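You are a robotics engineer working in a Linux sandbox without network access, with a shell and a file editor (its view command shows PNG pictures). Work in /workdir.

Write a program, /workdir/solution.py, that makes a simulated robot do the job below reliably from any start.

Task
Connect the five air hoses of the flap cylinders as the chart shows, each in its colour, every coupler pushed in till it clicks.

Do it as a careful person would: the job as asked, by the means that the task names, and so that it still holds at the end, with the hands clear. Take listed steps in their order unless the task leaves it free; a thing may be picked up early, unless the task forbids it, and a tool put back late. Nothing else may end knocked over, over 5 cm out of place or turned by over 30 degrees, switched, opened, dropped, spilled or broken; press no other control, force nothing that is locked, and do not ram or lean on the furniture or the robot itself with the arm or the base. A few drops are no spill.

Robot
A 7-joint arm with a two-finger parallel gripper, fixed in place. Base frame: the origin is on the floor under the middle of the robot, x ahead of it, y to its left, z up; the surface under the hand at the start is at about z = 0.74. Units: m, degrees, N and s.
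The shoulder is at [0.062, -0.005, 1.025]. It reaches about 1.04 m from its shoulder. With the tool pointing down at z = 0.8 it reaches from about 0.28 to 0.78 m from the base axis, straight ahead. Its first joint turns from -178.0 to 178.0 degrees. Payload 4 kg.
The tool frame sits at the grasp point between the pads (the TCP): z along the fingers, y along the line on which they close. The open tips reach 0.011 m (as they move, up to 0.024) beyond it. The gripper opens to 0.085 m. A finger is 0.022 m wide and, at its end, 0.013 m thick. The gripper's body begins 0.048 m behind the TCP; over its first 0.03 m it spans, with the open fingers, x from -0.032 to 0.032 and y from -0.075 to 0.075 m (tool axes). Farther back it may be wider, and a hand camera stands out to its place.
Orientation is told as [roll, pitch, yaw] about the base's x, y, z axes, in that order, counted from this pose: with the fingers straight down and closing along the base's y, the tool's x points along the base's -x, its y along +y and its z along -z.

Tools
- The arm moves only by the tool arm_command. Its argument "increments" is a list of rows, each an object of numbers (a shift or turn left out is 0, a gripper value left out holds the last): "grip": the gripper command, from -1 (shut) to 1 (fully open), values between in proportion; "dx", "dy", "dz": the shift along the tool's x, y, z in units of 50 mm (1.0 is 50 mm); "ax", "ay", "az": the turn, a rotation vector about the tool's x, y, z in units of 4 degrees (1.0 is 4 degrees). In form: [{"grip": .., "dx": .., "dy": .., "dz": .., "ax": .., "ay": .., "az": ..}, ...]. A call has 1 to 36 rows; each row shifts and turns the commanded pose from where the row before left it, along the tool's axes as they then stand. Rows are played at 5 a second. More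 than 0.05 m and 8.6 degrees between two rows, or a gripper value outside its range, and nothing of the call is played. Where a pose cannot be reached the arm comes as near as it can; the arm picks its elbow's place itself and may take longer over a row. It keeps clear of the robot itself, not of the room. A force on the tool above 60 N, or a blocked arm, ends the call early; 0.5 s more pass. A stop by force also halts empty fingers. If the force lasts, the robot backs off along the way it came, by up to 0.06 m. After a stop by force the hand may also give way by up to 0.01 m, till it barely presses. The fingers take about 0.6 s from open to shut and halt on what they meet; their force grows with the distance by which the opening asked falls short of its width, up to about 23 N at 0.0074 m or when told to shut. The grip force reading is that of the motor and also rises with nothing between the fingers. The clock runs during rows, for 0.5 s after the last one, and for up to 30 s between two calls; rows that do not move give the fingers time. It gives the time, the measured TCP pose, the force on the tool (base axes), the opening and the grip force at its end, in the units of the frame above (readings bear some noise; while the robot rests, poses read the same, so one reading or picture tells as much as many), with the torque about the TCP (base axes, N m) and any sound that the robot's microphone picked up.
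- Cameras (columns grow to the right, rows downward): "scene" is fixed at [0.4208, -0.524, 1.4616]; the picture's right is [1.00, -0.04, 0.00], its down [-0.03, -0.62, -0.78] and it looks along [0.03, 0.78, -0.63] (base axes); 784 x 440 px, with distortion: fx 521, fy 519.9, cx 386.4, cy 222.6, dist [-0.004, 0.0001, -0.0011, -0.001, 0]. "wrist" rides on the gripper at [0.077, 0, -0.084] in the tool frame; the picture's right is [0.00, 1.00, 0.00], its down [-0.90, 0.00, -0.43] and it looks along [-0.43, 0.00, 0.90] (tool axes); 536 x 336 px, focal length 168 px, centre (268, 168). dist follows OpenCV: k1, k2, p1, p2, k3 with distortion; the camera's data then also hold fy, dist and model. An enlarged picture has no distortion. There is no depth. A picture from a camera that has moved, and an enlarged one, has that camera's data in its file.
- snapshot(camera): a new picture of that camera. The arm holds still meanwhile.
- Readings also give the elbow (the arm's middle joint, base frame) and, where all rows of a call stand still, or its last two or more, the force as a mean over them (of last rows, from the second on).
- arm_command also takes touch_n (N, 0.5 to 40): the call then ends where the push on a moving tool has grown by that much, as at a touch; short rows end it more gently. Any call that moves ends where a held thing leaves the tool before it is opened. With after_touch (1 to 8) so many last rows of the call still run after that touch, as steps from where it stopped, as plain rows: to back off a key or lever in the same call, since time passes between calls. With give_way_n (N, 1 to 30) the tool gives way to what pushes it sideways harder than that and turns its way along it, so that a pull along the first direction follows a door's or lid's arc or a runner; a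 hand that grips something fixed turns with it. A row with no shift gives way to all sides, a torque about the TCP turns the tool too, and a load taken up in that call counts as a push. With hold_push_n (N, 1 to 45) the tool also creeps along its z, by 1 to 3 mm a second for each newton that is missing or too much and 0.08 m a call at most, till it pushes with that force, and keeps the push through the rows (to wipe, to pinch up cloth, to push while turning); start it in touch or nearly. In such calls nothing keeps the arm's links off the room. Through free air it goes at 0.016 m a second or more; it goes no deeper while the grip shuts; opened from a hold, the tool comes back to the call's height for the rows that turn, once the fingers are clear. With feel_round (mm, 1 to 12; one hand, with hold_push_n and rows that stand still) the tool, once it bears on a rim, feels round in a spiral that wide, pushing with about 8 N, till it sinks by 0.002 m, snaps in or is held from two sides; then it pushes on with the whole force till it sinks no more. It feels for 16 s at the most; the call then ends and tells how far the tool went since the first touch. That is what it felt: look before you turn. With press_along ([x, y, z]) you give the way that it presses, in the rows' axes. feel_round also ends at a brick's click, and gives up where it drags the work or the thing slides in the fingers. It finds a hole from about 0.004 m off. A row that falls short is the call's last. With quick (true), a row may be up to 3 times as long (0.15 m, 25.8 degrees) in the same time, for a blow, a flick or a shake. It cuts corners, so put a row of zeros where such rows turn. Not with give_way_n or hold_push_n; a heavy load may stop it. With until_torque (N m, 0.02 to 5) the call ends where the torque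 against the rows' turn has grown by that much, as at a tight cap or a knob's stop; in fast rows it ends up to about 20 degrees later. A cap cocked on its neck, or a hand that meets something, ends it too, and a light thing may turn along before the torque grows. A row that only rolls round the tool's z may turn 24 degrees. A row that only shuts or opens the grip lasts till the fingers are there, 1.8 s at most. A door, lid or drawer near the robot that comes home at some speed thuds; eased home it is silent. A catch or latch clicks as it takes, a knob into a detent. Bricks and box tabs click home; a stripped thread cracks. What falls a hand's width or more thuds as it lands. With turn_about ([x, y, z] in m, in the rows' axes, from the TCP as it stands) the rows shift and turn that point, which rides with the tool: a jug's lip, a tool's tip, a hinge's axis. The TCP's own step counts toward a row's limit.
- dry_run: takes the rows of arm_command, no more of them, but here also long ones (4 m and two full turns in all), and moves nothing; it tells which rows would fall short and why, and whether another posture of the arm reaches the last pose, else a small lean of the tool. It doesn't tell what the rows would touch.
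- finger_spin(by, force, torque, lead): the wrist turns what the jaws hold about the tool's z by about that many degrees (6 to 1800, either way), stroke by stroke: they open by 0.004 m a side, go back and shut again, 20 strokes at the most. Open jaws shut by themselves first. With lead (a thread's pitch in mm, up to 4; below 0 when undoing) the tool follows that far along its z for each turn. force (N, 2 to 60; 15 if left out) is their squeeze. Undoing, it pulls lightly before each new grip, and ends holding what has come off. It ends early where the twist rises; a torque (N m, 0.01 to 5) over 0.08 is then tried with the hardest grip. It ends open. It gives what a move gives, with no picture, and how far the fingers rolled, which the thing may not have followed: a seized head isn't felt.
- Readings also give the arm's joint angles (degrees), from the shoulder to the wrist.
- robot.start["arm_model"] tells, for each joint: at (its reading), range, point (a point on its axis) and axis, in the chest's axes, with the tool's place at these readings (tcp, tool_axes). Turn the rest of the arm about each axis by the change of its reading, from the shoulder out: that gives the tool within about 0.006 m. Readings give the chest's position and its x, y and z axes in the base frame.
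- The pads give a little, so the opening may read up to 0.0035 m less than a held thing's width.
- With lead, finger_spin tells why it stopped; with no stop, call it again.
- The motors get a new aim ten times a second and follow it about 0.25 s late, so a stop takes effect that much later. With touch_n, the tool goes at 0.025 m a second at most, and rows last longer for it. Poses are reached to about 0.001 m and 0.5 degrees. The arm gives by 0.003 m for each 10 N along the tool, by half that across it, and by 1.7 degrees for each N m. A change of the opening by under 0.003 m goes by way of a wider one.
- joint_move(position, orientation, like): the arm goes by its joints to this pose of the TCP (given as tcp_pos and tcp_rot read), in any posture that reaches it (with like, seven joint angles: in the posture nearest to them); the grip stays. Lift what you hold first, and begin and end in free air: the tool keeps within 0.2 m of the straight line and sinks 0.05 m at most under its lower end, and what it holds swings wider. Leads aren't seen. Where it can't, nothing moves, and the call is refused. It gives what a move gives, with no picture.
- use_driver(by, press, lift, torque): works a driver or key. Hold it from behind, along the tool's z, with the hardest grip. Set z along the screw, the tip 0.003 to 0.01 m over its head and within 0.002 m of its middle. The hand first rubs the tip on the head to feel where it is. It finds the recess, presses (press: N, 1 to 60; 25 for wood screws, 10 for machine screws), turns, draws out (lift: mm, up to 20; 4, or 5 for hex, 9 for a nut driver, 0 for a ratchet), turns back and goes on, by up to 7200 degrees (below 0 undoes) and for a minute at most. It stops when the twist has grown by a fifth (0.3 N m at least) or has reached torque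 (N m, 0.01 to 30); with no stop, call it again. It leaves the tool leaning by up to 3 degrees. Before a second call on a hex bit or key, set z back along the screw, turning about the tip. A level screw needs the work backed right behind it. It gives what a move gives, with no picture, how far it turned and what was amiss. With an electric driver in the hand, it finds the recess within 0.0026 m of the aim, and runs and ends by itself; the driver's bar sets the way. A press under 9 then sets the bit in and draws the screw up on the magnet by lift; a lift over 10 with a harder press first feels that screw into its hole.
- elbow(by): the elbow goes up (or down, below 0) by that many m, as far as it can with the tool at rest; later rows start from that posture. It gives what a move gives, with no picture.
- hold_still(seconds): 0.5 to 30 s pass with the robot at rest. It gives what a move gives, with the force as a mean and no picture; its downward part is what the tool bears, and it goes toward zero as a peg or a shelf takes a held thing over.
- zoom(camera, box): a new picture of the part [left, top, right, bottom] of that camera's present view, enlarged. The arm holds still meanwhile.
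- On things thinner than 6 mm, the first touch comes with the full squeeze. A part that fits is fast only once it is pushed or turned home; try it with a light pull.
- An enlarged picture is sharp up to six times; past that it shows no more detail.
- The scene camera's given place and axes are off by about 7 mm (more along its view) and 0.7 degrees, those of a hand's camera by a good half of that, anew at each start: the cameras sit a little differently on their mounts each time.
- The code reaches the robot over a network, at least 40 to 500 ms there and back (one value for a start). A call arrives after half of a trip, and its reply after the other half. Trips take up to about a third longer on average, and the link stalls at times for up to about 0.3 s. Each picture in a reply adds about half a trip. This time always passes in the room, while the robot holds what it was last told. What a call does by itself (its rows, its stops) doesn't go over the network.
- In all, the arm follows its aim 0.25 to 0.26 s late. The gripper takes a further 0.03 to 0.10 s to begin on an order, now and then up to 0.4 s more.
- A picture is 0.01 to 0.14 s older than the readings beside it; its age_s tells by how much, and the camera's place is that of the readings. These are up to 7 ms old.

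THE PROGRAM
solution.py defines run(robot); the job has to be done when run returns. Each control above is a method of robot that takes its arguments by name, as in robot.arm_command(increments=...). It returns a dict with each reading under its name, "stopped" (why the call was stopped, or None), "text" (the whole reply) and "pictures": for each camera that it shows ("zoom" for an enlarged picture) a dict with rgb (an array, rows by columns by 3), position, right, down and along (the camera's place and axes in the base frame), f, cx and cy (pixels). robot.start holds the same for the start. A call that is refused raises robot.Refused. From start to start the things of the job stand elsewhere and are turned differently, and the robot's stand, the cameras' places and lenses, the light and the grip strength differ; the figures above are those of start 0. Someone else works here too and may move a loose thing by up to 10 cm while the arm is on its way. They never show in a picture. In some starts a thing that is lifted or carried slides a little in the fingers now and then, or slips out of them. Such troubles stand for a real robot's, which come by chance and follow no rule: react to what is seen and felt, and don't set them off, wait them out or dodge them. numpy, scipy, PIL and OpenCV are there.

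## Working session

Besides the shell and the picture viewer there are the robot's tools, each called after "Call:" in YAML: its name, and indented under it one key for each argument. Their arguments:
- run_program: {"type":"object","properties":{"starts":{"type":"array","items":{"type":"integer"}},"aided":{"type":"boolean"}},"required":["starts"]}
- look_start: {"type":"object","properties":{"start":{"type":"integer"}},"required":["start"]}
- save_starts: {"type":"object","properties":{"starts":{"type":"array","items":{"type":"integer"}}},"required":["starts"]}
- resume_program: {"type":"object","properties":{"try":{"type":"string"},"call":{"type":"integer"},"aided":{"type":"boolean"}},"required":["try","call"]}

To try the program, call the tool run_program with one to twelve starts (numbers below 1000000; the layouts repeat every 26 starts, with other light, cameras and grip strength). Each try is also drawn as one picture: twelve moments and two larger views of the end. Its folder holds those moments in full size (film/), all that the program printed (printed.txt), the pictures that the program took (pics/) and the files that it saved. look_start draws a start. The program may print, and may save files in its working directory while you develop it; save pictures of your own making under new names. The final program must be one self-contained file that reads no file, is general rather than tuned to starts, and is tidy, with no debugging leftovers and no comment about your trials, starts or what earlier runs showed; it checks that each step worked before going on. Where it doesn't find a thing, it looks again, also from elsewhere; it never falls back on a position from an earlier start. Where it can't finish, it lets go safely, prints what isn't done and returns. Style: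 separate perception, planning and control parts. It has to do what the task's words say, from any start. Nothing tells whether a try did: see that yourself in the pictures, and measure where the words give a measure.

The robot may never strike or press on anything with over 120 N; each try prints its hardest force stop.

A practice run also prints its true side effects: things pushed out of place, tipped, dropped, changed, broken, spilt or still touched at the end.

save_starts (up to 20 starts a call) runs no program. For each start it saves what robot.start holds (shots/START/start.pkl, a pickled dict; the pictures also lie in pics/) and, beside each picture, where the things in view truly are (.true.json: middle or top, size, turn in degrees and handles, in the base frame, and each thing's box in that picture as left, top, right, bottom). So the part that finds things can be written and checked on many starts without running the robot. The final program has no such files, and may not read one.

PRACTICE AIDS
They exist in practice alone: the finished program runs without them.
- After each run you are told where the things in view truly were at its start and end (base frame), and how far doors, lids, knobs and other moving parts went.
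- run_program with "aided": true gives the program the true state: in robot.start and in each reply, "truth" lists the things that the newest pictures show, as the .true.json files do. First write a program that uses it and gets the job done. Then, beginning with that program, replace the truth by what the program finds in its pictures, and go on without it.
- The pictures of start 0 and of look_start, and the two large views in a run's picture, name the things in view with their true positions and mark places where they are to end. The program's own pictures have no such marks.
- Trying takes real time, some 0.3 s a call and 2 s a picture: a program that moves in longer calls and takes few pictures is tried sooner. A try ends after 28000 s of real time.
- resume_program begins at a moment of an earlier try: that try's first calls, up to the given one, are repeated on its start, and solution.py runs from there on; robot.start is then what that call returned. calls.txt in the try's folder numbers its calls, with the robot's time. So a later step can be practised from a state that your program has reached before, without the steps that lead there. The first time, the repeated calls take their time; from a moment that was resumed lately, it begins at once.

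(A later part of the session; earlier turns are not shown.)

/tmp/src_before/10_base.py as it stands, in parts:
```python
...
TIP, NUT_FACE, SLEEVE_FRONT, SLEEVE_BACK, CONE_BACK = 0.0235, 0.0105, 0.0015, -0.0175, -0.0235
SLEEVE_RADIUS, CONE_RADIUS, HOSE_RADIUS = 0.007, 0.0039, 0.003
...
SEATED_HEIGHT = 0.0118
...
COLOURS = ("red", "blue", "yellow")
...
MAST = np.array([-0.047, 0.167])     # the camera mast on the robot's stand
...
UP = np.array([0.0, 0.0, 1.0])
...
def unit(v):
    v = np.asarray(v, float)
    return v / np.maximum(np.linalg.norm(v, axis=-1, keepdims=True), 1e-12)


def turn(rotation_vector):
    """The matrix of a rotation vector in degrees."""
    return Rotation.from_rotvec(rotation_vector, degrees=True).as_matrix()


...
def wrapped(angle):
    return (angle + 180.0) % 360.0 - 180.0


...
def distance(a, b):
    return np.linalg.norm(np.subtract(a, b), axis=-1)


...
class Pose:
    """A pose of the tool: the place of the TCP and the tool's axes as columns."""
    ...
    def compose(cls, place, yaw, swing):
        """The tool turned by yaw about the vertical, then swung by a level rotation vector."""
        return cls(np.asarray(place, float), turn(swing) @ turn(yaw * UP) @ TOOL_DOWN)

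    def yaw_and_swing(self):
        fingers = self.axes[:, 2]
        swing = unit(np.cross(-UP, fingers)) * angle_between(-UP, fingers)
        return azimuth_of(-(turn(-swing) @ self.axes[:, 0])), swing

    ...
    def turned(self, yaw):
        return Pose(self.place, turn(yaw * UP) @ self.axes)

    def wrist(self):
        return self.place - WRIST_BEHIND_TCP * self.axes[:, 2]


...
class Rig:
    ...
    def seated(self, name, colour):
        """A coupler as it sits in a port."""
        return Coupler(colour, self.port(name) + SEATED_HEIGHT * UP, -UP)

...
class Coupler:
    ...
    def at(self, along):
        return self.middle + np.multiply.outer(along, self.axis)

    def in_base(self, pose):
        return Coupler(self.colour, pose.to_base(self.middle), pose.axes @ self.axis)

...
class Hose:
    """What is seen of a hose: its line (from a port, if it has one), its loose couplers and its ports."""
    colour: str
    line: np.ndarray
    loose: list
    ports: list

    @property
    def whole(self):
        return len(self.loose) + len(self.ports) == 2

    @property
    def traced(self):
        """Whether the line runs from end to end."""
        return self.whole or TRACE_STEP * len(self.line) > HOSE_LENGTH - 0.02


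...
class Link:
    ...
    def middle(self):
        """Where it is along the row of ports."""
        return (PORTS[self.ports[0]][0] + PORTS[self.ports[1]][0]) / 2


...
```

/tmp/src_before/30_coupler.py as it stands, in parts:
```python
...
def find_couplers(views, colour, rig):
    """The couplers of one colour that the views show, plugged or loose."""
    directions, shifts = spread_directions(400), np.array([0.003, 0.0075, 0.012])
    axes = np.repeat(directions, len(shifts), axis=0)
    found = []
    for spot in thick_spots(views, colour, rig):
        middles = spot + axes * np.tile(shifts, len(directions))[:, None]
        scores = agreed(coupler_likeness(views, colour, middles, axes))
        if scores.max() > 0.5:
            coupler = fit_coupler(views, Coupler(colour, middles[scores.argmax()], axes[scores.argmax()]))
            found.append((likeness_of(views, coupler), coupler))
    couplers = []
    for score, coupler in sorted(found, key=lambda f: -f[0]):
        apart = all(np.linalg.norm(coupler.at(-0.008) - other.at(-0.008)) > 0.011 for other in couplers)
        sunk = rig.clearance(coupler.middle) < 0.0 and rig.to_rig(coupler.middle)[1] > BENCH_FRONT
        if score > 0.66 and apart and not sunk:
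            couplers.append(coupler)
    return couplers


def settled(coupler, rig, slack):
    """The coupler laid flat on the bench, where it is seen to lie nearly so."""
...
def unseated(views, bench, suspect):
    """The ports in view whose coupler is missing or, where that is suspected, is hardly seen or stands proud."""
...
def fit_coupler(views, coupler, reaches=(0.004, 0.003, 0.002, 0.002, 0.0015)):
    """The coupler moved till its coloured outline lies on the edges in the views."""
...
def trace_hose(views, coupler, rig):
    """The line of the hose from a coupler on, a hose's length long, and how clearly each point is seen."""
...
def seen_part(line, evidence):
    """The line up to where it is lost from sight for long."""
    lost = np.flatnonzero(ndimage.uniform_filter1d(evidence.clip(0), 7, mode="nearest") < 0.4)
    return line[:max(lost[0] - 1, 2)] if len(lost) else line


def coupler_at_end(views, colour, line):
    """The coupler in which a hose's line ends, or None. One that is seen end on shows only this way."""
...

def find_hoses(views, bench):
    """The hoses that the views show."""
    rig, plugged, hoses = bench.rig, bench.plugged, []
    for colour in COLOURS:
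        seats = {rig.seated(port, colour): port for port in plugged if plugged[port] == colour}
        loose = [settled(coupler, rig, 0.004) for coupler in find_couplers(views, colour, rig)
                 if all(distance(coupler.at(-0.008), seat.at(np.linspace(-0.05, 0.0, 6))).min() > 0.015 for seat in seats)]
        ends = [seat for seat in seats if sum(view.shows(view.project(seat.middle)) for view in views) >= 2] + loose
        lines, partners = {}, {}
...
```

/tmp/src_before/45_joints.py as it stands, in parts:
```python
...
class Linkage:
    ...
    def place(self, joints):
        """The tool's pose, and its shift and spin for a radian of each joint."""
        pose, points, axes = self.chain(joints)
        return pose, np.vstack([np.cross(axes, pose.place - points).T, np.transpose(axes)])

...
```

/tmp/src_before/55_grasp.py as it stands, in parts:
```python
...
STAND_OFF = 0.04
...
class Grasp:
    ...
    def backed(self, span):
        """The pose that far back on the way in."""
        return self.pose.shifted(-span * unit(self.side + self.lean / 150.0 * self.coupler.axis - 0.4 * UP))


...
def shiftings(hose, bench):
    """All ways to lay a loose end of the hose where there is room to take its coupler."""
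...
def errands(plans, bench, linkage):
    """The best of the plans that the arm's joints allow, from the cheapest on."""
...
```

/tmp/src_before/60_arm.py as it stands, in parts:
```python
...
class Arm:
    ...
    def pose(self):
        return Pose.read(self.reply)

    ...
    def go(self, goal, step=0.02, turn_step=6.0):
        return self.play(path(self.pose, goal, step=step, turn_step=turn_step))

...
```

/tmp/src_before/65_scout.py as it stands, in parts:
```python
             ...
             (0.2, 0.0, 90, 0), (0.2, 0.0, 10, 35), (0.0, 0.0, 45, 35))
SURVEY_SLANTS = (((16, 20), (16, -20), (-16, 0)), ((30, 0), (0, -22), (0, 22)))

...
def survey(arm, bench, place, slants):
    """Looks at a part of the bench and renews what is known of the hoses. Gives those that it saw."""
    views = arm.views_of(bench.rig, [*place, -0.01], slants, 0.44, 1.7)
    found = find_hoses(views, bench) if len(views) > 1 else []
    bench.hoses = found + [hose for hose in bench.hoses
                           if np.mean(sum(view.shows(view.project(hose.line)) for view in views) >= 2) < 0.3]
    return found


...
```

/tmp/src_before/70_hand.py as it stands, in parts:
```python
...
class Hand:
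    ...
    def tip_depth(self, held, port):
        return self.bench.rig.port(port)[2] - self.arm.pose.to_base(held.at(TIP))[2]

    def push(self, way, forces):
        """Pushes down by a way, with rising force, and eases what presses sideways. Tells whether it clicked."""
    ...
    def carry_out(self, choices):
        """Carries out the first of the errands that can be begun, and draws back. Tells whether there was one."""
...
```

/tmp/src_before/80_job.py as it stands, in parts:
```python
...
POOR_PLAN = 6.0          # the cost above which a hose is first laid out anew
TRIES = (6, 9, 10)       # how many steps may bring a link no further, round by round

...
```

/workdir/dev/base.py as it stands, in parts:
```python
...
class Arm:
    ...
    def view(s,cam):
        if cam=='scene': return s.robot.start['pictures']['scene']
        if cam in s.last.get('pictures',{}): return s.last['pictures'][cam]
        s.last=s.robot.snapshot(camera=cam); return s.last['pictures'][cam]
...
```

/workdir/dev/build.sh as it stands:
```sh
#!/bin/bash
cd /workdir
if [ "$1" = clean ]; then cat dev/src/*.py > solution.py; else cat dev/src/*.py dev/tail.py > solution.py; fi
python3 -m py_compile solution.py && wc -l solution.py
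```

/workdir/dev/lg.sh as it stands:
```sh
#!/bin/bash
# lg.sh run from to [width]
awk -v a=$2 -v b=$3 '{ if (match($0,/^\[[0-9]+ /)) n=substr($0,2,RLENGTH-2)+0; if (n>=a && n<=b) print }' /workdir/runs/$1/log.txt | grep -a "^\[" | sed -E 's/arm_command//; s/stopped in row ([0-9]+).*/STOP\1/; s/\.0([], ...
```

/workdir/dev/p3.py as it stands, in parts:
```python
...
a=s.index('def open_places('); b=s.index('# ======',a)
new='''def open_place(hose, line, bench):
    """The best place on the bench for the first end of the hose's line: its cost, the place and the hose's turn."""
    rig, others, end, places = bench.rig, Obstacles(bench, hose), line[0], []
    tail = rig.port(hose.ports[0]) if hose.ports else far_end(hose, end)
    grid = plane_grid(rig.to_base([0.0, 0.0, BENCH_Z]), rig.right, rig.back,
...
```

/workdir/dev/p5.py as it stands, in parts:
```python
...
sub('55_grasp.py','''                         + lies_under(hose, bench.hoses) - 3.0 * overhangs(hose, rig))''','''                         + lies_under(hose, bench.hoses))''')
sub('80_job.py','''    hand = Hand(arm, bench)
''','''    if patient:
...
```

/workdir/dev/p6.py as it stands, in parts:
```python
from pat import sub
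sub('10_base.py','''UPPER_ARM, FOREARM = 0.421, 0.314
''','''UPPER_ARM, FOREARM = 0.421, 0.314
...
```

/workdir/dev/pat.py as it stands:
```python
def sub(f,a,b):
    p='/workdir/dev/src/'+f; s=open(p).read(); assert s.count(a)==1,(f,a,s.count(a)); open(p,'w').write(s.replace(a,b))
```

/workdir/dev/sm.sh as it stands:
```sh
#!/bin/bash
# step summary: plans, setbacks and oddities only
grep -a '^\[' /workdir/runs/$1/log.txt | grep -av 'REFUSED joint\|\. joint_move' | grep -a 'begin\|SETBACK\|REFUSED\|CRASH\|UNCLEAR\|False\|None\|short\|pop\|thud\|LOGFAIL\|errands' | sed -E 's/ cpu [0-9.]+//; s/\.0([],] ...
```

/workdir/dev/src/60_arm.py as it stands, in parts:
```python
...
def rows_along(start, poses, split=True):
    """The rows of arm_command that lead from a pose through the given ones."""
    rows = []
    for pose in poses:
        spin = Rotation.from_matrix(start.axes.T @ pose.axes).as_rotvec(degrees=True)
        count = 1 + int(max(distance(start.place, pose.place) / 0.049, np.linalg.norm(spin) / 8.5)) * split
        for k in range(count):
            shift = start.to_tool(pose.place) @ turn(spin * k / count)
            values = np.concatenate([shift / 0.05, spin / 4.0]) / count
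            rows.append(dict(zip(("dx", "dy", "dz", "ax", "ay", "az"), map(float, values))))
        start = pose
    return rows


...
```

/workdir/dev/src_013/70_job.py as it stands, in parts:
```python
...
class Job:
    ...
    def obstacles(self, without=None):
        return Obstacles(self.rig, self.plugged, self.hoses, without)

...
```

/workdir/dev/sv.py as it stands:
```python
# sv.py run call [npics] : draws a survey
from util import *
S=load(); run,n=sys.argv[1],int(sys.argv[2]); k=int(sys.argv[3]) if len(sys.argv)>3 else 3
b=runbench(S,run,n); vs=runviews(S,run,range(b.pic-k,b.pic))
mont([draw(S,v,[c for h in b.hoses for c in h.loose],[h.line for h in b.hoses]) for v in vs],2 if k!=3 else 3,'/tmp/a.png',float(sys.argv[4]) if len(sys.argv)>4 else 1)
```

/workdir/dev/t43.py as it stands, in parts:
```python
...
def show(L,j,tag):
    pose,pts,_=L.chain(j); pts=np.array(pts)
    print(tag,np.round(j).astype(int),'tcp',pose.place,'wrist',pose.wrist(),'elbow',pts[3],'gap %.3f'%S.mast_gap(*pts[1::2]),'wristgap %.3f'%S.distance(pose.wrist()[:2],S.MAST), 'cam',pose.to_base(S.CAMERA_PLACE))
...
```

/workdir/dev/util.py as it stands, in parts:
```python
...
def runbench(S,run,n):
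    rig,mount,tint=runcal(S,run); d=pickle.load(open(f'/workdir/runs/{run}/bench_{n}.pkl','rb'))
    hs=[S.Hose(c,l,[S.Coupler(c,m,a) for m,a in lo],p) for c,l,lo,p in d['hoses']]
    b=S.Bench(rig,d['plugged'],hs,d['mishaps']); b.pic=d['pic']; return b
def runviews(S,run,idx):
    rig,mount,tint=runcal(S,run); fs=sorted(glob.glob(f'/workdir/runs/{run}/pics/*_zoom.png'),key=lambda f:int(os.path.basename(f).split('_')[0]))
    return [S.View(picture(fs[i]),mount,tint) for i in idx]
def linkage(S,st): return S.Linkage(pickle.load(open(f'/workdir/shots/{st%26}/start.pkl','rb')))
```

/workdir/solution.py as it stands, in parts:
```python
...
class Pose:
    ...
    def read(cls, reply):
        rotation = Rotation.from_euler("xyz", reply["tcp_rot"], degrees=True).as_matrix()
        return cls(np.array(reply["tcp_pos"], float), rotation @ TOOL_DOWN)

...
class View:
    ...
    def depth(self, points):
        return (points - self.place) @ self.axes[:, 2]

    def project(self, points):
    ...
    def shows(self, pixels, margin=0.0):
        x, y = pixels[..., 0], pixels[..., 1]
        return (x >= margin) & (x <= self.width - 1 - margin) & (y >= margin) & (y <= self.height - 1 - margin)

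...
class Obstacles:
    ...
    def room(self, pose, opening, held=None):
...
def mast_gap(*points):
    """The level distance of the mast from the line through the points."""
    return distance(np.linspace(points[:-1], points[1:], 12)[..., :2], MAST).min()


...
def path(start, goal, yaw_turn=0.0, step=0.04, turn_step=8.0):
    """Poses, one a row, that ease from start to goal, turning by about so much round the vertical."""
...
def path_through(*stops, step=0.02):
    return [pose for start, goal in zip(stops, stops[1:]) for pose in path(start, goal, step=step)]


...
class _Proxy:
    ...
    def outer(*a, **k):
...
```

```bash
cd /workdir; grep -ah "push_from_behind\|FAULT weak" runs/023_*/log.txt | sed -E 's/^\[[^]]*\] //; s/cpu [0-9.]+//' | sort | uniq -c; grep -a -B7 "push_from_behind" runs/023_start34/log.txt | grep -a '^\[' | sed -E 's/arm_command//; s/ j \[[^]]*\]//; s/ +/ /g' | cut -c1-140 | head -16; grep -ah -B3 "push_from_behind" runs/023_*/log.txt | grep -a "touch_n" | grep -ao "F \[[^]]*\]" | tr '\n' ' '; echo; dev/sm.sh 023_start59 180 | tail -24
```

```text
     41 FAULT weak push
      1 push_from_behind  False
     40 push_from_behind  True
[42 123s] . 1 {} [0.606, 0.2305, 0.8239] [0.0, -47.0, 95.0] F [0.3, 0.5, -0.2] op 0.0216 gf 0.0 
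[43 125s] . 5 {} [0.6058, 0.2321, 0.843] [0.0, -46.0, 95.0] F [-0.5, 0.2, 0.8] op 0.0216 gf 0.1 
[44 126s] . 2 {} [0.6061, 0.231, 0.8462] [0.0, -46.0, 95.0] F [-0.1, -0.6, -0.1] op 0.0216 gf 0.0 
[45 128s] . 2 {} [0.6061, 0.2313, 0.8472] [0.0, -46.0, 95.0] F [0.7, 0.1, 0.8] op 0.0216 gf 0.0 
[46 129s] . 1 {} [0.6056, 0.2321, 0.8474] [0.0, -46.0, 95.0] F [0.8, 0.0, 0.3] op 0.0051 gf 19.9 
[47 132s] . 11 {'touch_n': 30.0} [0.6065, 0.2323, 0.8397] [-0.0, -47.0, 96.0] F [-1.8, -2.2, 14.8] op 0.0059 gf 20.3 heard: snap
[47 132s] push cpu 0.0 True
[47 132s] push_from_behind cpu 0.0 True
[132 333s] . 1 {} [0.5379, 0.2946, 0.8236] [0.0, -46.0, 75.0] F [0.2, 0.5, -0.1] op 0.0221 gf 0.1 
[133 335s] . 5 {} [0.5383, 0.2951, 0.8436] [0.0, -46.0, 75.0] F [-0.2, 0.6, 0.3] op 0.0221 gf 0.2 
[134 336s] . 2 {} [0.5379, 0.2951, 0.8473] [0.0, -46.0, 75.0] F [1.0, 0.2, 0.3] op 0.0221 gf 0.0 
[135 338s] . 2 {} [0.539, 0.2954, 0.8471] [0.0, -46.0, 75.0] F [0.5, 0.7, 0.7] op 0.0221 gf 0.0 
[136 339s] . 1 {} [0.5389, 0.2955, 0.8472] [0.0, -46.0, 75.0] F [-0.9, 0.5, 0.1] op 0.0053 gf 21.3 
[137 342s] . 11 {'touch_n': 30.0} [0.5393, 0.2959, 0.8389] [-0.0, -46.0, 75.0] F [-2.4, -2.4, 18.1] op 0.006 gf 20.2 heard: snap
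[137 342s] push cpu 0.0 True
[137 342s] push_from_behind cpu 0.0 True
F [-1.2, -2.4, 18.5] F [-1.7, -1.0, 15.2] F [-0.9, -1.8, 13.1] F [-4.3, -2.0, 17.0] F [-2.1, -2.9, 17.0] F [-1.8, -2.2, 14.8] F [-2.4, -2.4, 18.1] F [-4.4, -2.5, 21.3] F [-2.2, 0.4, 11.9] F [-2.0, -2.0, 14.1] F [-2.1, -0.3, 18.4] F [-3.5, -0.3, 19.5] F [-2.5, -4.1, 22.0] F [-2.1, -0.1, 14.1] F [-2.1, -2.3, 15.6] F [-2.3, -3.7, 18.5] F [-2.0, -1.1, 16.8] F [-4.1, -5.1, 19.0] F [-3.1, -2.2, 15.2] F [-3.5, -0.6, 14.9] F [-0.7, -1.4, 17.7] F [-1.8, -1.6, 19.7] F [-1.7, -2.9, 16.1] F [-2.3, -2.5, 15.1] F [-3.0, -2.2, 17.0] F [-0.5, -2.3, 16.5] F [-3.3, -3.6, 19.8] F [-1.6, -1.9, 21.9] F [-3.8, -2.8, 19.6] F [-3.6, -1.4, 15.5] F [-2.9, -1.6, 13.8] F [-1.9, -2.8, 19.4] F [-1.5, -3.4, 17.5] F [-4.9, -6.2, 19.5] F [-1.8, -2.3, 15.0] F [-1.6, -1.0, 16.2] F [-1.9, -2.8, 18.7] F [-4.9, -4.5, 20.6] F [-2.0, -1.1, 15.2] F [-3.0, -3.7, 17.0] F [-3.3, -1.3, 27.8] F [-2.6, -1.2, 29.0] F [-3.2, -0.7, 22.1] F [-5.1, -3.7, 23.8] F [-4.8, -3.7, 16.4] 
[323 741s] push False
[333 755s] push False
[333 755s] push_from_behind False
[333 755s] insert False
[337 770s] SETBACK the coupler didn't go into right ROD
[347 803s] begin yellow->C hd -20 from [0.058, -0.192, -0.042] lean 38 op 0.032 tilt 38 wind 301 turn 79 cost 2.9 (g 0.1) #0 {141  [3.3, 3.5, 5.2]}
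[376 875s] begin yellow->right ROD hd 20 from [0.304, -0.067, -0.033] lean 45 op 0.032 tilt 15 wind 64 turn -14 cost 0.2 (g 0.1) #0 {112  [0.2, 0.5, 0.7]}
[391 895s] push False
[412 949s] begin SHIFT blue w 0.014 to [-0.22, -0.16, -0.02] from [-0.095, -0.065, -0.04] lean 20 op 0.032 tilt 13 wind 90 turn 10 cost 1.2 (g 0.5) #0 {0  []} {43  [1.3, 3, 3.2]}
[418 960s] SETBACK the fingers didn't get hold
[428 994s] begin SHIFT blue w 0.014 to [-0.22, -0.15, -0.02] from [-0.095, -0.061, -0.04] lean 20 op 0.032 tilt 12 wind 90 turn 10 cost 2.9 (g 0.6) #0 {0  []} {37  [2.9, 3.8, 4]}
[434 1005s] SETBACK the fingers didn't get hold
[444 1041s] begin SHIFT blue w 0.006 to [-0.1, -0.13, -0.01] from [0.009, -0.058, -0.04] lean 25 op 0.024 tilt 26 wind 308 turn 10 cost 2.7 (g 1.4) #0 {0  []} {36  [2.8, 2.9, 4.8]}
[450 1051s] SETBACK the fingers didn't get hold
[460 1092s] begin SHIFT blue w 0.006 to [0.19, -0.12, -0.01] from [0.183, -0.048, -0.037] lean 25 op 0.032 tilt 30 wind 107 turn -15 cost 1.6 (g 0.9) #0 {0  []} {74  [1.6, 1.8, 1.8
[466 1102s] SETBACK the fingers didn't get hold
[488 1174s] begin SHIFT blue w 0.006 to [0.17, -0.12, -0.02] from [0.152, -0.045, -0.039] lean 0 op 0.032 tilt 18 wind 130 turn -15 cost 2.5 (g 1.3) #0 {0  []} {56  [2.5, 2.8, 3]}
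[494 1184s] SETBACK the fingers didn't get hold
[504 1216s] begin SHIFT blue w 0.006 to [0.16, -0.12, -0.02] from [0.137, -0.048, -0.039] lean 0 op 0.032 tilt 18 wind 122 turn -15 cost 2.7 (g 1.3) #0 {0  []} {45  [2.8, 2.9, 3.3]
[511 1227s] SETBACK the fingers didn't get hold
[521 1261s] begin SHIFT blue w 0.006 to [0.18, -0.12, -0.01] from [0.168, -0.044, -0.037] lean 25 op 0.024 tilt 31 wind 106 turn -15 cost 2.0 (g 1.1) #0 {0  []} {64  [2, 2.9, 3.2]}
[552 1352s] begin blue->right REAR hd 20 from [0.302, -0.126, -0.042] lean 45 op 0.032 tilt 45 wind 98 turn -61 cost 1.5 (g 0.1) #0 {208  [1.6, 2.1, 2.4]}
[580 1414s] begin blue->D hd -10 from [-0.078, -0.082, -0.034] lean 45 op 0.032 tilt 9 wind 305 turn 53 cost 1.1 (g 0.0) #0 {112  [1.3, 2.3, 4.2]}
[597 1436s] push False
```

```bash
cd /workdir && for r in "414 416" "430 432" "446 448" "462 464" "490 492" "506 509"; do dev/lg.sh 023_start59 $r 150 | sed -E 's/ j \[[^]]*\]?//'; done; dev/lg.sh 023_start59 318 337 150 | grep -v zoom | sed -E 's/ j \[[^]]*\]?//'; cd dev && python3 sv.py 023_start59 456
```

```text
[414 952s] . 6 {'touch_n': 4.0} [0.4835, 0.418, 0.773] [-9, 9, 139] F [0, -0.1, 0.6] op 0.0319 gf 0.1 STOP6
[415 954s] . 1 [0.484, 0.4192, 0.778] [-9, 9, 139] F [-1.1, -0.4, 7.3] op 0.0 gf 31.1 
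[416 955s] . 1 [0.4838, 0.419, 0.7782] [-9, 9, 139] F [0.6, 0.3, -0.2] op 0.0319 gf 0.1 
[430 997s] . 6 {'touch_n': 4.0} [0.487, 0.4189, 0.773] [-9, 8, 138] F [1.1, -0.2, 1.1] op 0.0319 gf 0.0 STOP6
[431 999s] . 1 [0.4867, 0.419, 0.7776] [-9, 7, 138] F [-2.9, -2.3, 6.7] op 0.0 gf 28.9 
[432 1000s] . 1 [0.4865, 0.419, 0.7768] [-9, 8, 138] F [-0.3, 0.2, 0.1] op 0.0321 gf 0.0 
[446 1044s] . 6 {'touch_n': 4.0} [0.5746, 0.3316, 0.7737] [19, 19, -28] F [-0.3, -0.9, 0.2] op 0.0238 gf 0.0 
[447 1045s] . 1 [0.5745, 0.3316, 0.7738] [19, 19, -28] F [-1.3, -0.2, 0.1] op 0.0023 gf 39.2 
[448 1046s] . 1 [0.5746, 0.3316, 0.7738] [19, 19, -28] F [0.1, 0.1, 0.9] op 0.0239 gf 0.0 
[462 1095s] . 6 {'touch_n': 4.0} [0.6852, 0.2318, 0.7744] [-20, 23, 131] F [0, 0.1, 0.9] op 0.0318 gf 0.1 
[463 1096s] . 1 [0.6853, 0.2334, 0.7763] [-20, 23, 131] F [-0.1, 1.4, 2.7] op 0.0001 gf 31.5 
[464 1097s] . 1 [0.6855, 0.2318, 0.7746] [-20, 23, 131] F [-0.6, -0.3, 0] op 0.0318 gf 0.0 
[490 1177s] . 6 {'touch_n': 4.0} [0.6739, 0.2495, 0.7729] [-18, -1, 147] F [0.9, 0.5, -0.7] op 0.0318 gf 0.0 
[491 1178s] . 1 [0.6739, 0.2493, 0.7734] [-18, -1, 147] F [-0.1, -0.2, 1.4] op 0.0015 gf 38.7 
[492 1179s] . 1 [0.6737, 0.2493, 0.7724] [-18, -1, 147] F [-0.1, -0.9, -0.1] op 0.0318 gf 0.1 
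[506 1219s] . 6 {'touch_n': 4.0} [0.6605, 0.2579, 0.7727] [-18, -1, 140] F [-0.4, 0, -0.1] op 0.0318 gf 0.0 
[507 1220s] . 2 [0.6604, 0.2591, 0.7724] [-18, -1, 140] F [0.1, -1.1, 0.4] op 0.0318 gf 0.1 
[508 1221s] . 1 [0.6606, 0.259, 0.7732] [-18, -1, 140] F [-0.2, 0.4, 1.6] op 0.0018 gf 39.2 
[509 1222s] . 1 [0.6602, 0.2592, 0.7728] [-18, -1, 140] F [0.9, -0.9, -0.2] op 0.0321 gf 0.0 
[318 733s] see_held cpu 0.1 [-0.62, -0.29, 27.32] yaw/pivot [-1.7, 42.9] err [0.1, 0.8, -0.6] tilt 2/3
[319 735s] . 4 [0.8158, 0.1563, 0.837] [3, -47, 73] F [0.1, 0.2, 0] op 0.0142 gf 38.8 
[320 736s] . 2 [0.8158, 0.1562, 0.8346] [3, -47, 73] F [-0.5, 0.5, -0.4] op 0.0142 gf 38.7 
[321 737s] . 2 [0.8158, 0.1572, 0.8347] [2, -47, 73] F [-0.3, 0.3, -0.6] op 0.0142 gf 38.6 
[322 740s] . 9 {'touch_n': 6.0} [0.8158, 0.1574, 0.828] [3, -47, 73] F [-1.2, 0.3, 3.8] op 0.0142 gf 38.6 
[322 740s] FAULT weak push
[323 741s] . 4 {'touch_n': 30.0} [0.816, 0.1571, 0.8247] [3, -47, 73] F [-2.3, -0.6, 6.5] op 0.0142 gf 39.1 
[323 741s] push cpu 0.0 False
[324 741s] see_held cpu 0.1 [-0.88, -0.14, 27.46] yaw/pivot [-0.8, 44.4] err [-0.1, 1.2, 0.6] tilt 2/2
[325 743s] . 1 [0.8159, 0.157, 0.8245] [3, -47, 73] F [0.3, 0.3, -1] op 0.0218 gf 0.1 
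[326 745s] . 5 [0.8162, 0.1584, 0.8418] [2, -47, 73] F [0.6, 0, -0.1] op 0.0218 gf 0.1 
[327 746s] . 2 [0.8177, 0.159, 0.8479] [2, -47, 73] F [0, 0.1, 0.5] op 0.0218 gf 0.0 
[328 747s] . 2 [0.817, 0.1586, 0.8467] [2, -47, 73] F [-0.9, 0.3, 0.1] op 0.0218 gf 0.0 
[329 748s] . 1 [0.817, 0.1579, 0.8475] [3, -47, 73] F [-0.6, 0.7, 0.6] op 0.0047 gf 39.5 
[330 751s] . 11 {'touch_n': 30.0} [0.8196, 0.1576, 0.844] [2, -48, 73] F [-0.7, 0.1, 15.4] op 0.0054 gf 36.8 
[331 752s] . 6 {'touch_n': 30.0} [0.8209, 0.1581, 0.8424] [2, -48, 74] F [-2.5, -1.3, 23] op 0.0054 gf 37.8 
[332 754s] . 4 {'touch_n': 30.0} [0.8217, 0.1578, 0.8419] [2, -49, 74] F [-3.3, -1.3, 27.8] op 0.0054 gf 37.6 
[333 755s] . 2 {'touch_n': 30.0} [0.8217, 0.1574, 0.8416] [1, -49, 74] F [-2.6, -1.2, 29] op 0.0054 gf 37.2 
[333 755s] push cpu 0.0 False
[333 755s] push_from_behind cpu 0.0 False
[333 755s] insert cpu 0.3 False
[334 761s] . 26 [0.7109, -0.0533, 0.8529] [3, 45, 139] F [-0.3, -0.6, 0.3] op 0.0046 gf 39.2 
[335 765s] . 23 {'touch_n': 3.0} [0.7125, -0.0533, 0.7653] [3, 45, 139] F [-0.8, 0, 0.4] op 0.0046 gf 38.9 STOP20
[336 766s] . 1 [0.7115, -0.0533, 0.7653] [3, 45, 139] F [0.2, 0.2, 1.3] op 0.0318 gf 0.1 
[337 770s] . 14 [0.5701, 0.0585, 1.044] [-6, 22, 140] F [-0.1, -0.1, -0.7] op 0.0318 gf 0.1 
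[337 770s] SETBACK the coupler didn't go into right ROD
```

View /tmp/a.png

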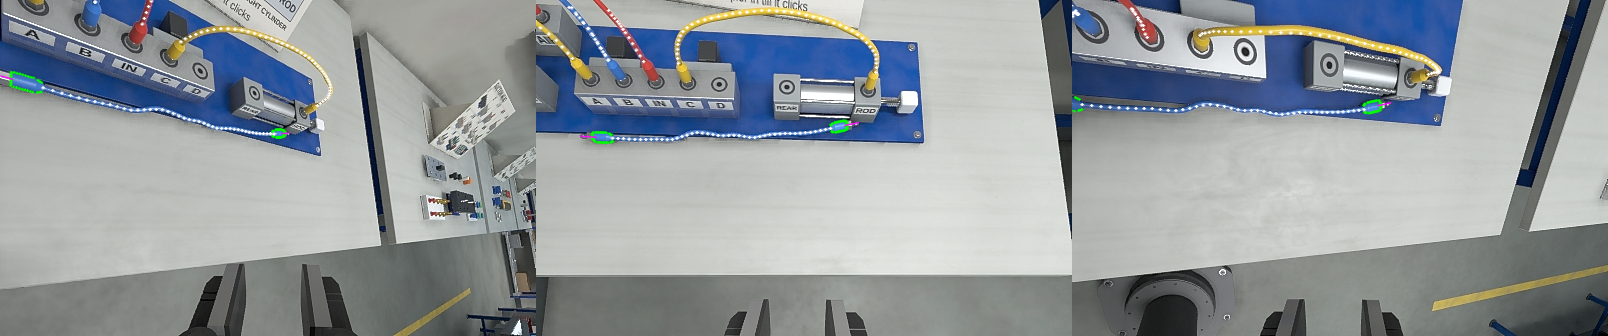

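```bash
cd /workdir/dev && python3 - <<'EOF'
from pat import sub
sub('80_job.py','TRIES = (6, 9, 10)       #','TRIES = (6, 12, 16, 17)  #')
EOF
./build.sh clean; python3 - <<'EOF'
import ast,re,collections
s=open('/workdir/solution.py').read(); t=ast.parse(s)
names=set()
for n in ast.walk(t):
    if isinstance(n,(ast.FunctionDef,ast.ClassDef)): names.add(n.name)
    elif isinstance(n,(ast.Import,ast.ImportFrom)): names|={a.asname or a.name for a in n.names}
for n in t.body:
    if isinstance(n,ast.Assign):
        names|={x.id for tg in n.targets for x in ast.walk(tg) if isinstance(x,ast.Name)}
print('unused:',[n for n in names if len(re.findall(r'\b'+n+r'\b',s))<2])
for f in ast.walk(t):
    if isinstance(f,ast.FunctionDef):
        st={x.id for x in ast.walk(f) if isinstance(x,ast.Name) and isinstance(x.ctx,ast.Store)}|{a.arg for a in f.args.args}
        ld={x.id for x in ast.walk(f) if isinstance(x,ast.Name) and isinstance(x.ctx,ast.Load)}
        if st-ld-{'_','self','cls'}: print(f.name,st-ld)
EOF
grep -n '.\{121,\}' src/*.py
```

```text
2087 solution.py
unused: ['__str__', '__post_init__', 'run']
src/30_coupler.py:104:            if share < 0.15 or suspect and (share < 0.33 or fit_coupler(showing, seat).middle[2] - seat.middle[2] > 0.0028):
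src/30_coupler.py:123:    radial = cosine * near + np.outer(np.repeat([-1, 1], count) * np.sqrt(1 - cosine ** 2), np.cross(coupler.axis, near))
src/30_coupler.py:124:    points = coupler.at(ends[0] + shares * (ends[1] - ends[0])) + (radii[0] + shares * (radii[1] - radii[0]))[:, None] * radial
src/30_coupler.py:255:        scores.append(np.where(view.shows(pixels) & (view.depth(points) > 0.03), np.maximum(own, 0.5 * covered), np.nan))
src/30_coupler.py:307:                 if all(distance(coupler.at(-0.008), seat.at(np.linspace(-0.05, 0.0, 6))).min() > 0.015 for seat in seats)]
src/30_coupler.py:323:            if end in partners or all(distance(lines[whole], end.at(-0.008)).min() > 0.012 for whole in partners if whole in lines):
src/45_joints.py:49:        clear = min(distance([elbow[:2], wrist[:2]], MAST)) > 0.105 and mast_gap(shoulder, elbow, wrist, pose.place) > 0.07
src/55_grasp.py:90:        rooms = [obstacles.room(step, grasp.opening) for step in [pose, *path(pose, grasp.backed(STAND_OFF), step=0.02)]]
src/55_grasp.py:337:            pinches += [(grasp, 2 * HOSE_RADIUS, (k / 14.0) ** 2) for axis in np.outer([1, -1], unit(line[k - 2] - line[k + 2]))
src/55_grasp.py:351:                goal = Pose(place + turn(yaw_turn * UP) @ (grasp.pose.place - line[0]), grasp.pose.turned(yaw_turn).axes)
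src/60_arm.py:116:            self.go(Pose.compose(self.linkage.place(above)[0].place, self.pose.yaw_and_swing()[0], np.zeros(3)), 0.04, 8.0)
src/65_scout.py:36:    for slant, zoom, elsewhere in (((45, 0), 1.6, -0.2), ((40, 10), 1.9, 0.3), ((52, -10), 1.4, 0.0), ((35, 0), 2.1, 0.0)):
src/70_hand.py:102:                if arm.clicks > clicks or self.push(TIP - SEATED_HEIGHT - self.tip_depth(held, port), (16.0, 20.0, 24.0)):
src/80_job.py:21:    if hand.carry_out(errands([plan for hose in picks.values() for plan in shiftings(hose, bench)], bench, arm.linkage)):
```

```bash
cd /workdir/dev && rm -rf /tmp/src_before && cp -r src /tmp/src_before && cp -r src src_023 && python3 - <<'EOF'
from pat import sub
f='30_coupler.py'
sub(f,'''            if share < 0.15 or suspect and (share < 0.33 or fit_coupler(showing, seat).middle[2] - seat.middle[2] > 0.0028):
''','''            proud = fit_coupler(showing, seat).middle[2] - seat.middle[2]
            if share < 0.15 or (suspect and (share < 0.33 or proud > 0.0028)):
''')
sub(f,'''    radial = cosine * near + np.outer(np.repeat([-1, 1], count) * np.sqrt(1 - cosine ** 2), np.cross(coupler.axis, near))
    points = coupler.at(ends[0] + shares * (ends[1] - ends[0])) + (radii[0] + shares * (radii[1] - radii[0]))[:, None] * radial
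''','''    sines = np.repeat([-1, 1], count) * np.sqrt(1 - cosine ** 2)
    radial = cosine * near + np.outer(sines, np.cross(coupler.axis, near))
    points = coupler.at(np.interp(shares, (0, 1), ends)) + np.interp(shares, (0, 1), radii)[:, None] * radial
''')
sub(f,'''        scores.append(np.where(view.shows(pixels) & (view.depth(points) > 0.03), np.maximum(own, 0.5 * covered), np.nan))
''','''        shown = view.shows(pixels) & (view.depth(points) > 0.03)
        scores.append(np.where(shown, np.maximum(own, 0.5 * covered), np.nan))
''')
s=open('src/'+f).read(); i=s.index('def find_hoses(views, bench):')
open('src/'+f,'w').write(s[:i]+'''def pair_up(views, ends, couplers, rig):
    """Follows the hose from each of the ends. Gives the lines by their first coupler, and which couplers are joined."""
    lines, partners = {}, {}
    for end in ends:
        if end in partners:
            continue
        line, evidence = trace_hose(views, end, rig)
        lines[end] = seen_part(line, evidence)
        gaps = {other: distance(line[-6:], other.at(CONE_BACK)).min() for other in couplers
                if other is not end and other not in partners and (line[-4] - line[-7]) @ other.axis > 0}
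        partner = min(gaps, key=gaps.get, default=None)
        if partner and gaps[partner] < 0.018 and evidence.clip(0).mean() > 0.55:
            partners[end], partners[partner] = partner, end
            lines[end] = line[:len(line) - 5 + distance(line[-6:], partner.at(CONE_BACK)).argmin()]
            lines.pop(partner, None)
    return lines, partners


def find_hoses(views, bench, colour):
    """The hoses of one colour that the views show."""
    rig, hoses = bench.rig, []
    seats = {rig.seated(port, colour): port for port in bench.plugged if bench.plugged[port] == colour}
    stalks = [seat.at(np.linspace(-0.05, 0.0, 6)) for seat in seats]
    loose = [settled(coupler, rig, 0.004) for coupler in find_couplers(views, colour, rig)
             if all(distance(coupler.sleeve, stalk).min() > 0.015 for stalk in stalks)]
    in_view = [seat for seat in seats if sum(view.shows(view.project(seat.middle)) for view in views) >= 2]
    lines, partners = pair_up(views, [*in_view, *loose], [*seats, *loose], rig)
    joined = [line for end, line in lines.items() if end in partners]
    for end, line in lines.items():
        if end not in partners and any(distance(other, end.sleeve).min() <= 0.012 for other in joined):
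            continue
        both = [end, partners[end]] if end in partners else [end]
        ports = [seats[coupler] for coupler in both if coupler in seats]
        hose = Hose(colour, line[::-1] if ports and end not in seats else line,
                    [coupler for coupler in both if coupler not in seats], ports)
        if hose.traced and not hose.whole and (last := coupler_at_end(views, colour, line)):
            if all(distance(last.sleeve, other.sleeve) > 0.015 for other in [*seats, *loose]):
                hose.loose.append(last)
        hoses.append(hose)
    return hoses


''')
sub(f,'all(np.linalg.norm(coupler.at(-0.008) - other.at(-0.008)) > 0.011 for other in couplers)','all(distance(coupler.sleeve, other.sleeve) > 0.011 for other in couplers)')
sub('10_base.py','''    def in_base(self, pose):
''','''    @property
    def sleeve(self):
        """The middle of its coloured sleeve."""
        return self.at((SLEEVE_FRONT + SLEEVE_BACK) / 2)

    def in_base(self, pose):
''')
sub('65_scout.py','''    found = find_hoses(views, bench) if len(views) > 1 else []
''','''    found = [hose for colour in COLOURS for hose in find_hoses(views, bench, colour)] if len(views) > 1 else []
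''')
sub('45_joints.py','''        clear = min(distance([elbow[:2], wrist[:2]], MAST)) > 0.105 and mast_gap(shoulder, elbow, wrist, pose.place) > 0.07
        return wrapped(joints) if clear else None
''','''        joints_clear = min(distance([elbow[:2], wrist[:2]], MAST)) > 0.105
        return wrapped(joints) if joints_clear and mast_gap(shoulder, elbow, wrist, pose.place) > 0.07 else None
''')
sub('55_grasp.py','''        rooms = [obstacles.room(step, grasp.opening) for step in [pose, *path(pose, grasp.backed(STAND_OFF), step=0.02)]]
''','''        rooms = [obstacles.room(other, grasp.opening) for other in [pose, *path_through(pose, grasp.backed(STAND_OFF))]]
''')
sub('55_grasp.py','''            pinches += [(grasp, 2 * HOSE_RADIUS, (k / 14.0) ** 2) for axis in np.outer([1, -1], unit(line[k - 2] - line[k + 2]))
''','''            tangent = unit(line[k - 2] - line[k + 2])
            pinches += [(grasp, 2 * HOSE_RADIUS, (k / 14.0) ** 2) for axis in (tangent, -tangent)
''')
sub('55_grasp.py','''                goal = Pose(place + turn(yaw_turn * UP) @ (grasp.pose.place - line[0]), grasp.pose.turned(yaw_turn).axes)
''','''                rotation = turn(yaw_turn * UP)
                goal = Pose(place + rotation @ (grasp.pose.place - line[0]), rotation @ grasp.pose.axes)
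''')
sub('60_arm.py','''            self.go(Pose.compose(self.linkage.place(above)[0].place, self.pose.yaw_and_swing()[0], np.zeros(3)), 0.04, 8.0)
''','''            place, yaw = self.linkage.place(above)[0].place, self.pose.yaw_and_swing()[0]
            self.go(Pose.compose(place, yaw, np.zeros(3)), 0.04, 8.0)
''')
sub('65_scout.py','''    for slant, zoom, elsewhere in (((45, 0), 1.6, -0.2), ((40, 10), 1.9, 0.3), ((52, -10), 1.4, 0.0), ((35, 0), 2.1, 0.0)):
''','''    for slant, zoom, elsewhere in CHART_LOOKS:
''')
sub('65_scout.py','''SURVEY_SLANTS =''','''# For reading the chart: the slant, the zoom and where to look next (u) if no line is seen.
CHART_LOOKS = (((45, 0), 1.6, -0.2), ((40, 10), 1.9, 0.3), ((52, -10), 1.4, 0.0), ((35, 0), 2.1, 0.0))
SURVEY_SLANTS =''')
sub('70_hand.py','''                if arm.clicks > clicks or self.push(TIP - SEATED_HEIGHT - self.tip_depth(held, port), (16.0, 20.0, 24.0)):
''','''                lacking = TIP - SEATED_HEIGHT - self.tip_depth(held, port)
                if arm.clicks > clicks or self.push(lacking, (16.0, 20.0, 24.0)):
''')
sub('80_job.py','''    if hand.carry_out(errands([plan for hose in picks.values() for plan in shiftings(hose, bench)], bench, arm.linkage)):
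''','''    shifts = errands([plan for hose in picks.values() for plan in shiftings(hose, bench)], bench, arm.linkage)
    if hand.carry_out(shifts):
''')
EOF
grep -n '.\{121,\}' src/*.py; cat > t54.py <<'EOF'
from util import *
import types
from multiprocessing import Pool
cv2.setNumThreads(1)
def loadfrom(d,name):
    m=types.ModuleType(name); sys.modules[name]=m
    exec(compile(''.join(open(f).read() for f in sorted(glob.glob(d+'/*.py'))),name,'exec'),m.__dict__); return m
A,B=loadfrom('/tmp/src_before','old'),loadfrom('/workdir/dev/src','new')
def work(job):
    run,n=job; out=[]
    for S in (A,B):
        b=runbench(S,run,n); vs=runviews(S,run,range(b.pic-3,b.pic))
        hs=S.find_hoses(vs,b) if S is A else [h for c in S.COLOURS for h in S.find_hoses(vs,b,c)]
        sh=[round(p.cost,4) for h in hs[:2] if len(h.ports)<2 and len(h.line)>30 for p in S.shiftings(h,b)]
        out.append(str([(h.colour,h.ports,len(h.line),h.line[-1].round(4),[c.middle.round(4) for c in h.loose]) for h in hs])+str(sh)+str(S.unseated(vs,b,True)))
    return out[0]==out[1]
if __name__=='__main__':
    jobs=[(run,n) for run in ('023_start59','023_start26') for n in sorted(int(f.split('_')[-1][:-4]) for f in glob.glob(f'/workdir/runs/{run}/bench_*'))[::3]]
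    with Pool(2) as p: print(p.map(work,jobs))
EOF
time python3 t54.py; ./build.sh clean; grep -n -A3 "^# ====" ../solution.py | grep -a "# [A-Z]"; grep -n -B3 "^# ====.*$" ../solution.py | grep -c .
```

```text
[True, True, True, True, True, True, True, True, True, True, True, True, True, True, True, True]
2110 solution.py
18-# Shapes of the things
21-# The rig's own frame has its origin in the mouth of the port IN; u runs to the right along
77-# Geometry
288-# Perception: pictures
417-# Perception: the rig
542-# Perception: the chart
590-# Perception: couplers
593-# Places on a coupler (along its axis, across it) that have its colour, and ones that have not.
836-# Perception: hoses
935-# Planning: room and reach
1136-# Planning: paths
1205-# Planning: where to look from
1241-# Planning: grasps
1342-# Planning: plugging a coupler in
1496-# Planning: laying a hose's end out in the open
1604-# Planning: what to do next
1655-# Control: the arm
1792-# Control: looking about
1795-# For measuring the rig: where to look (u, v), with which yaw and at which slant.
1874-# Control: handling couplers and hoses
1877-# Where the tip is set down, try by try: ahead of the port's middle and to its left.
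2043-# Control: the job
125
real	1m1.726s
user	1m52.702s
sys	0m0.726s
```

```bash
cd /workdir && python3 - <<'EOF'
import re
s=open('solution.py').read()
print([m.group(1) for m in re.finditer(r'(?<!\n\n\n)# ={20,}\n# ([^\n]*)\n# =',s) if not s[:m.start()].endswith('\n\n\n')], '\n\n\n\n' in s, repr(s[-30:]))
print(re.findall(r'open\(|pickle|truth|import os|FAULT|_log',s))
EOF
cp solution.py dev/final_candidate_1.py; md5sum solution.py
```

```text
['Shapes of the things', 'Perception: couplers'] False 'l five hoses are connected")\n\n'
[]
abeed95e08da3895b6b14411ea59d931  solution.py
```

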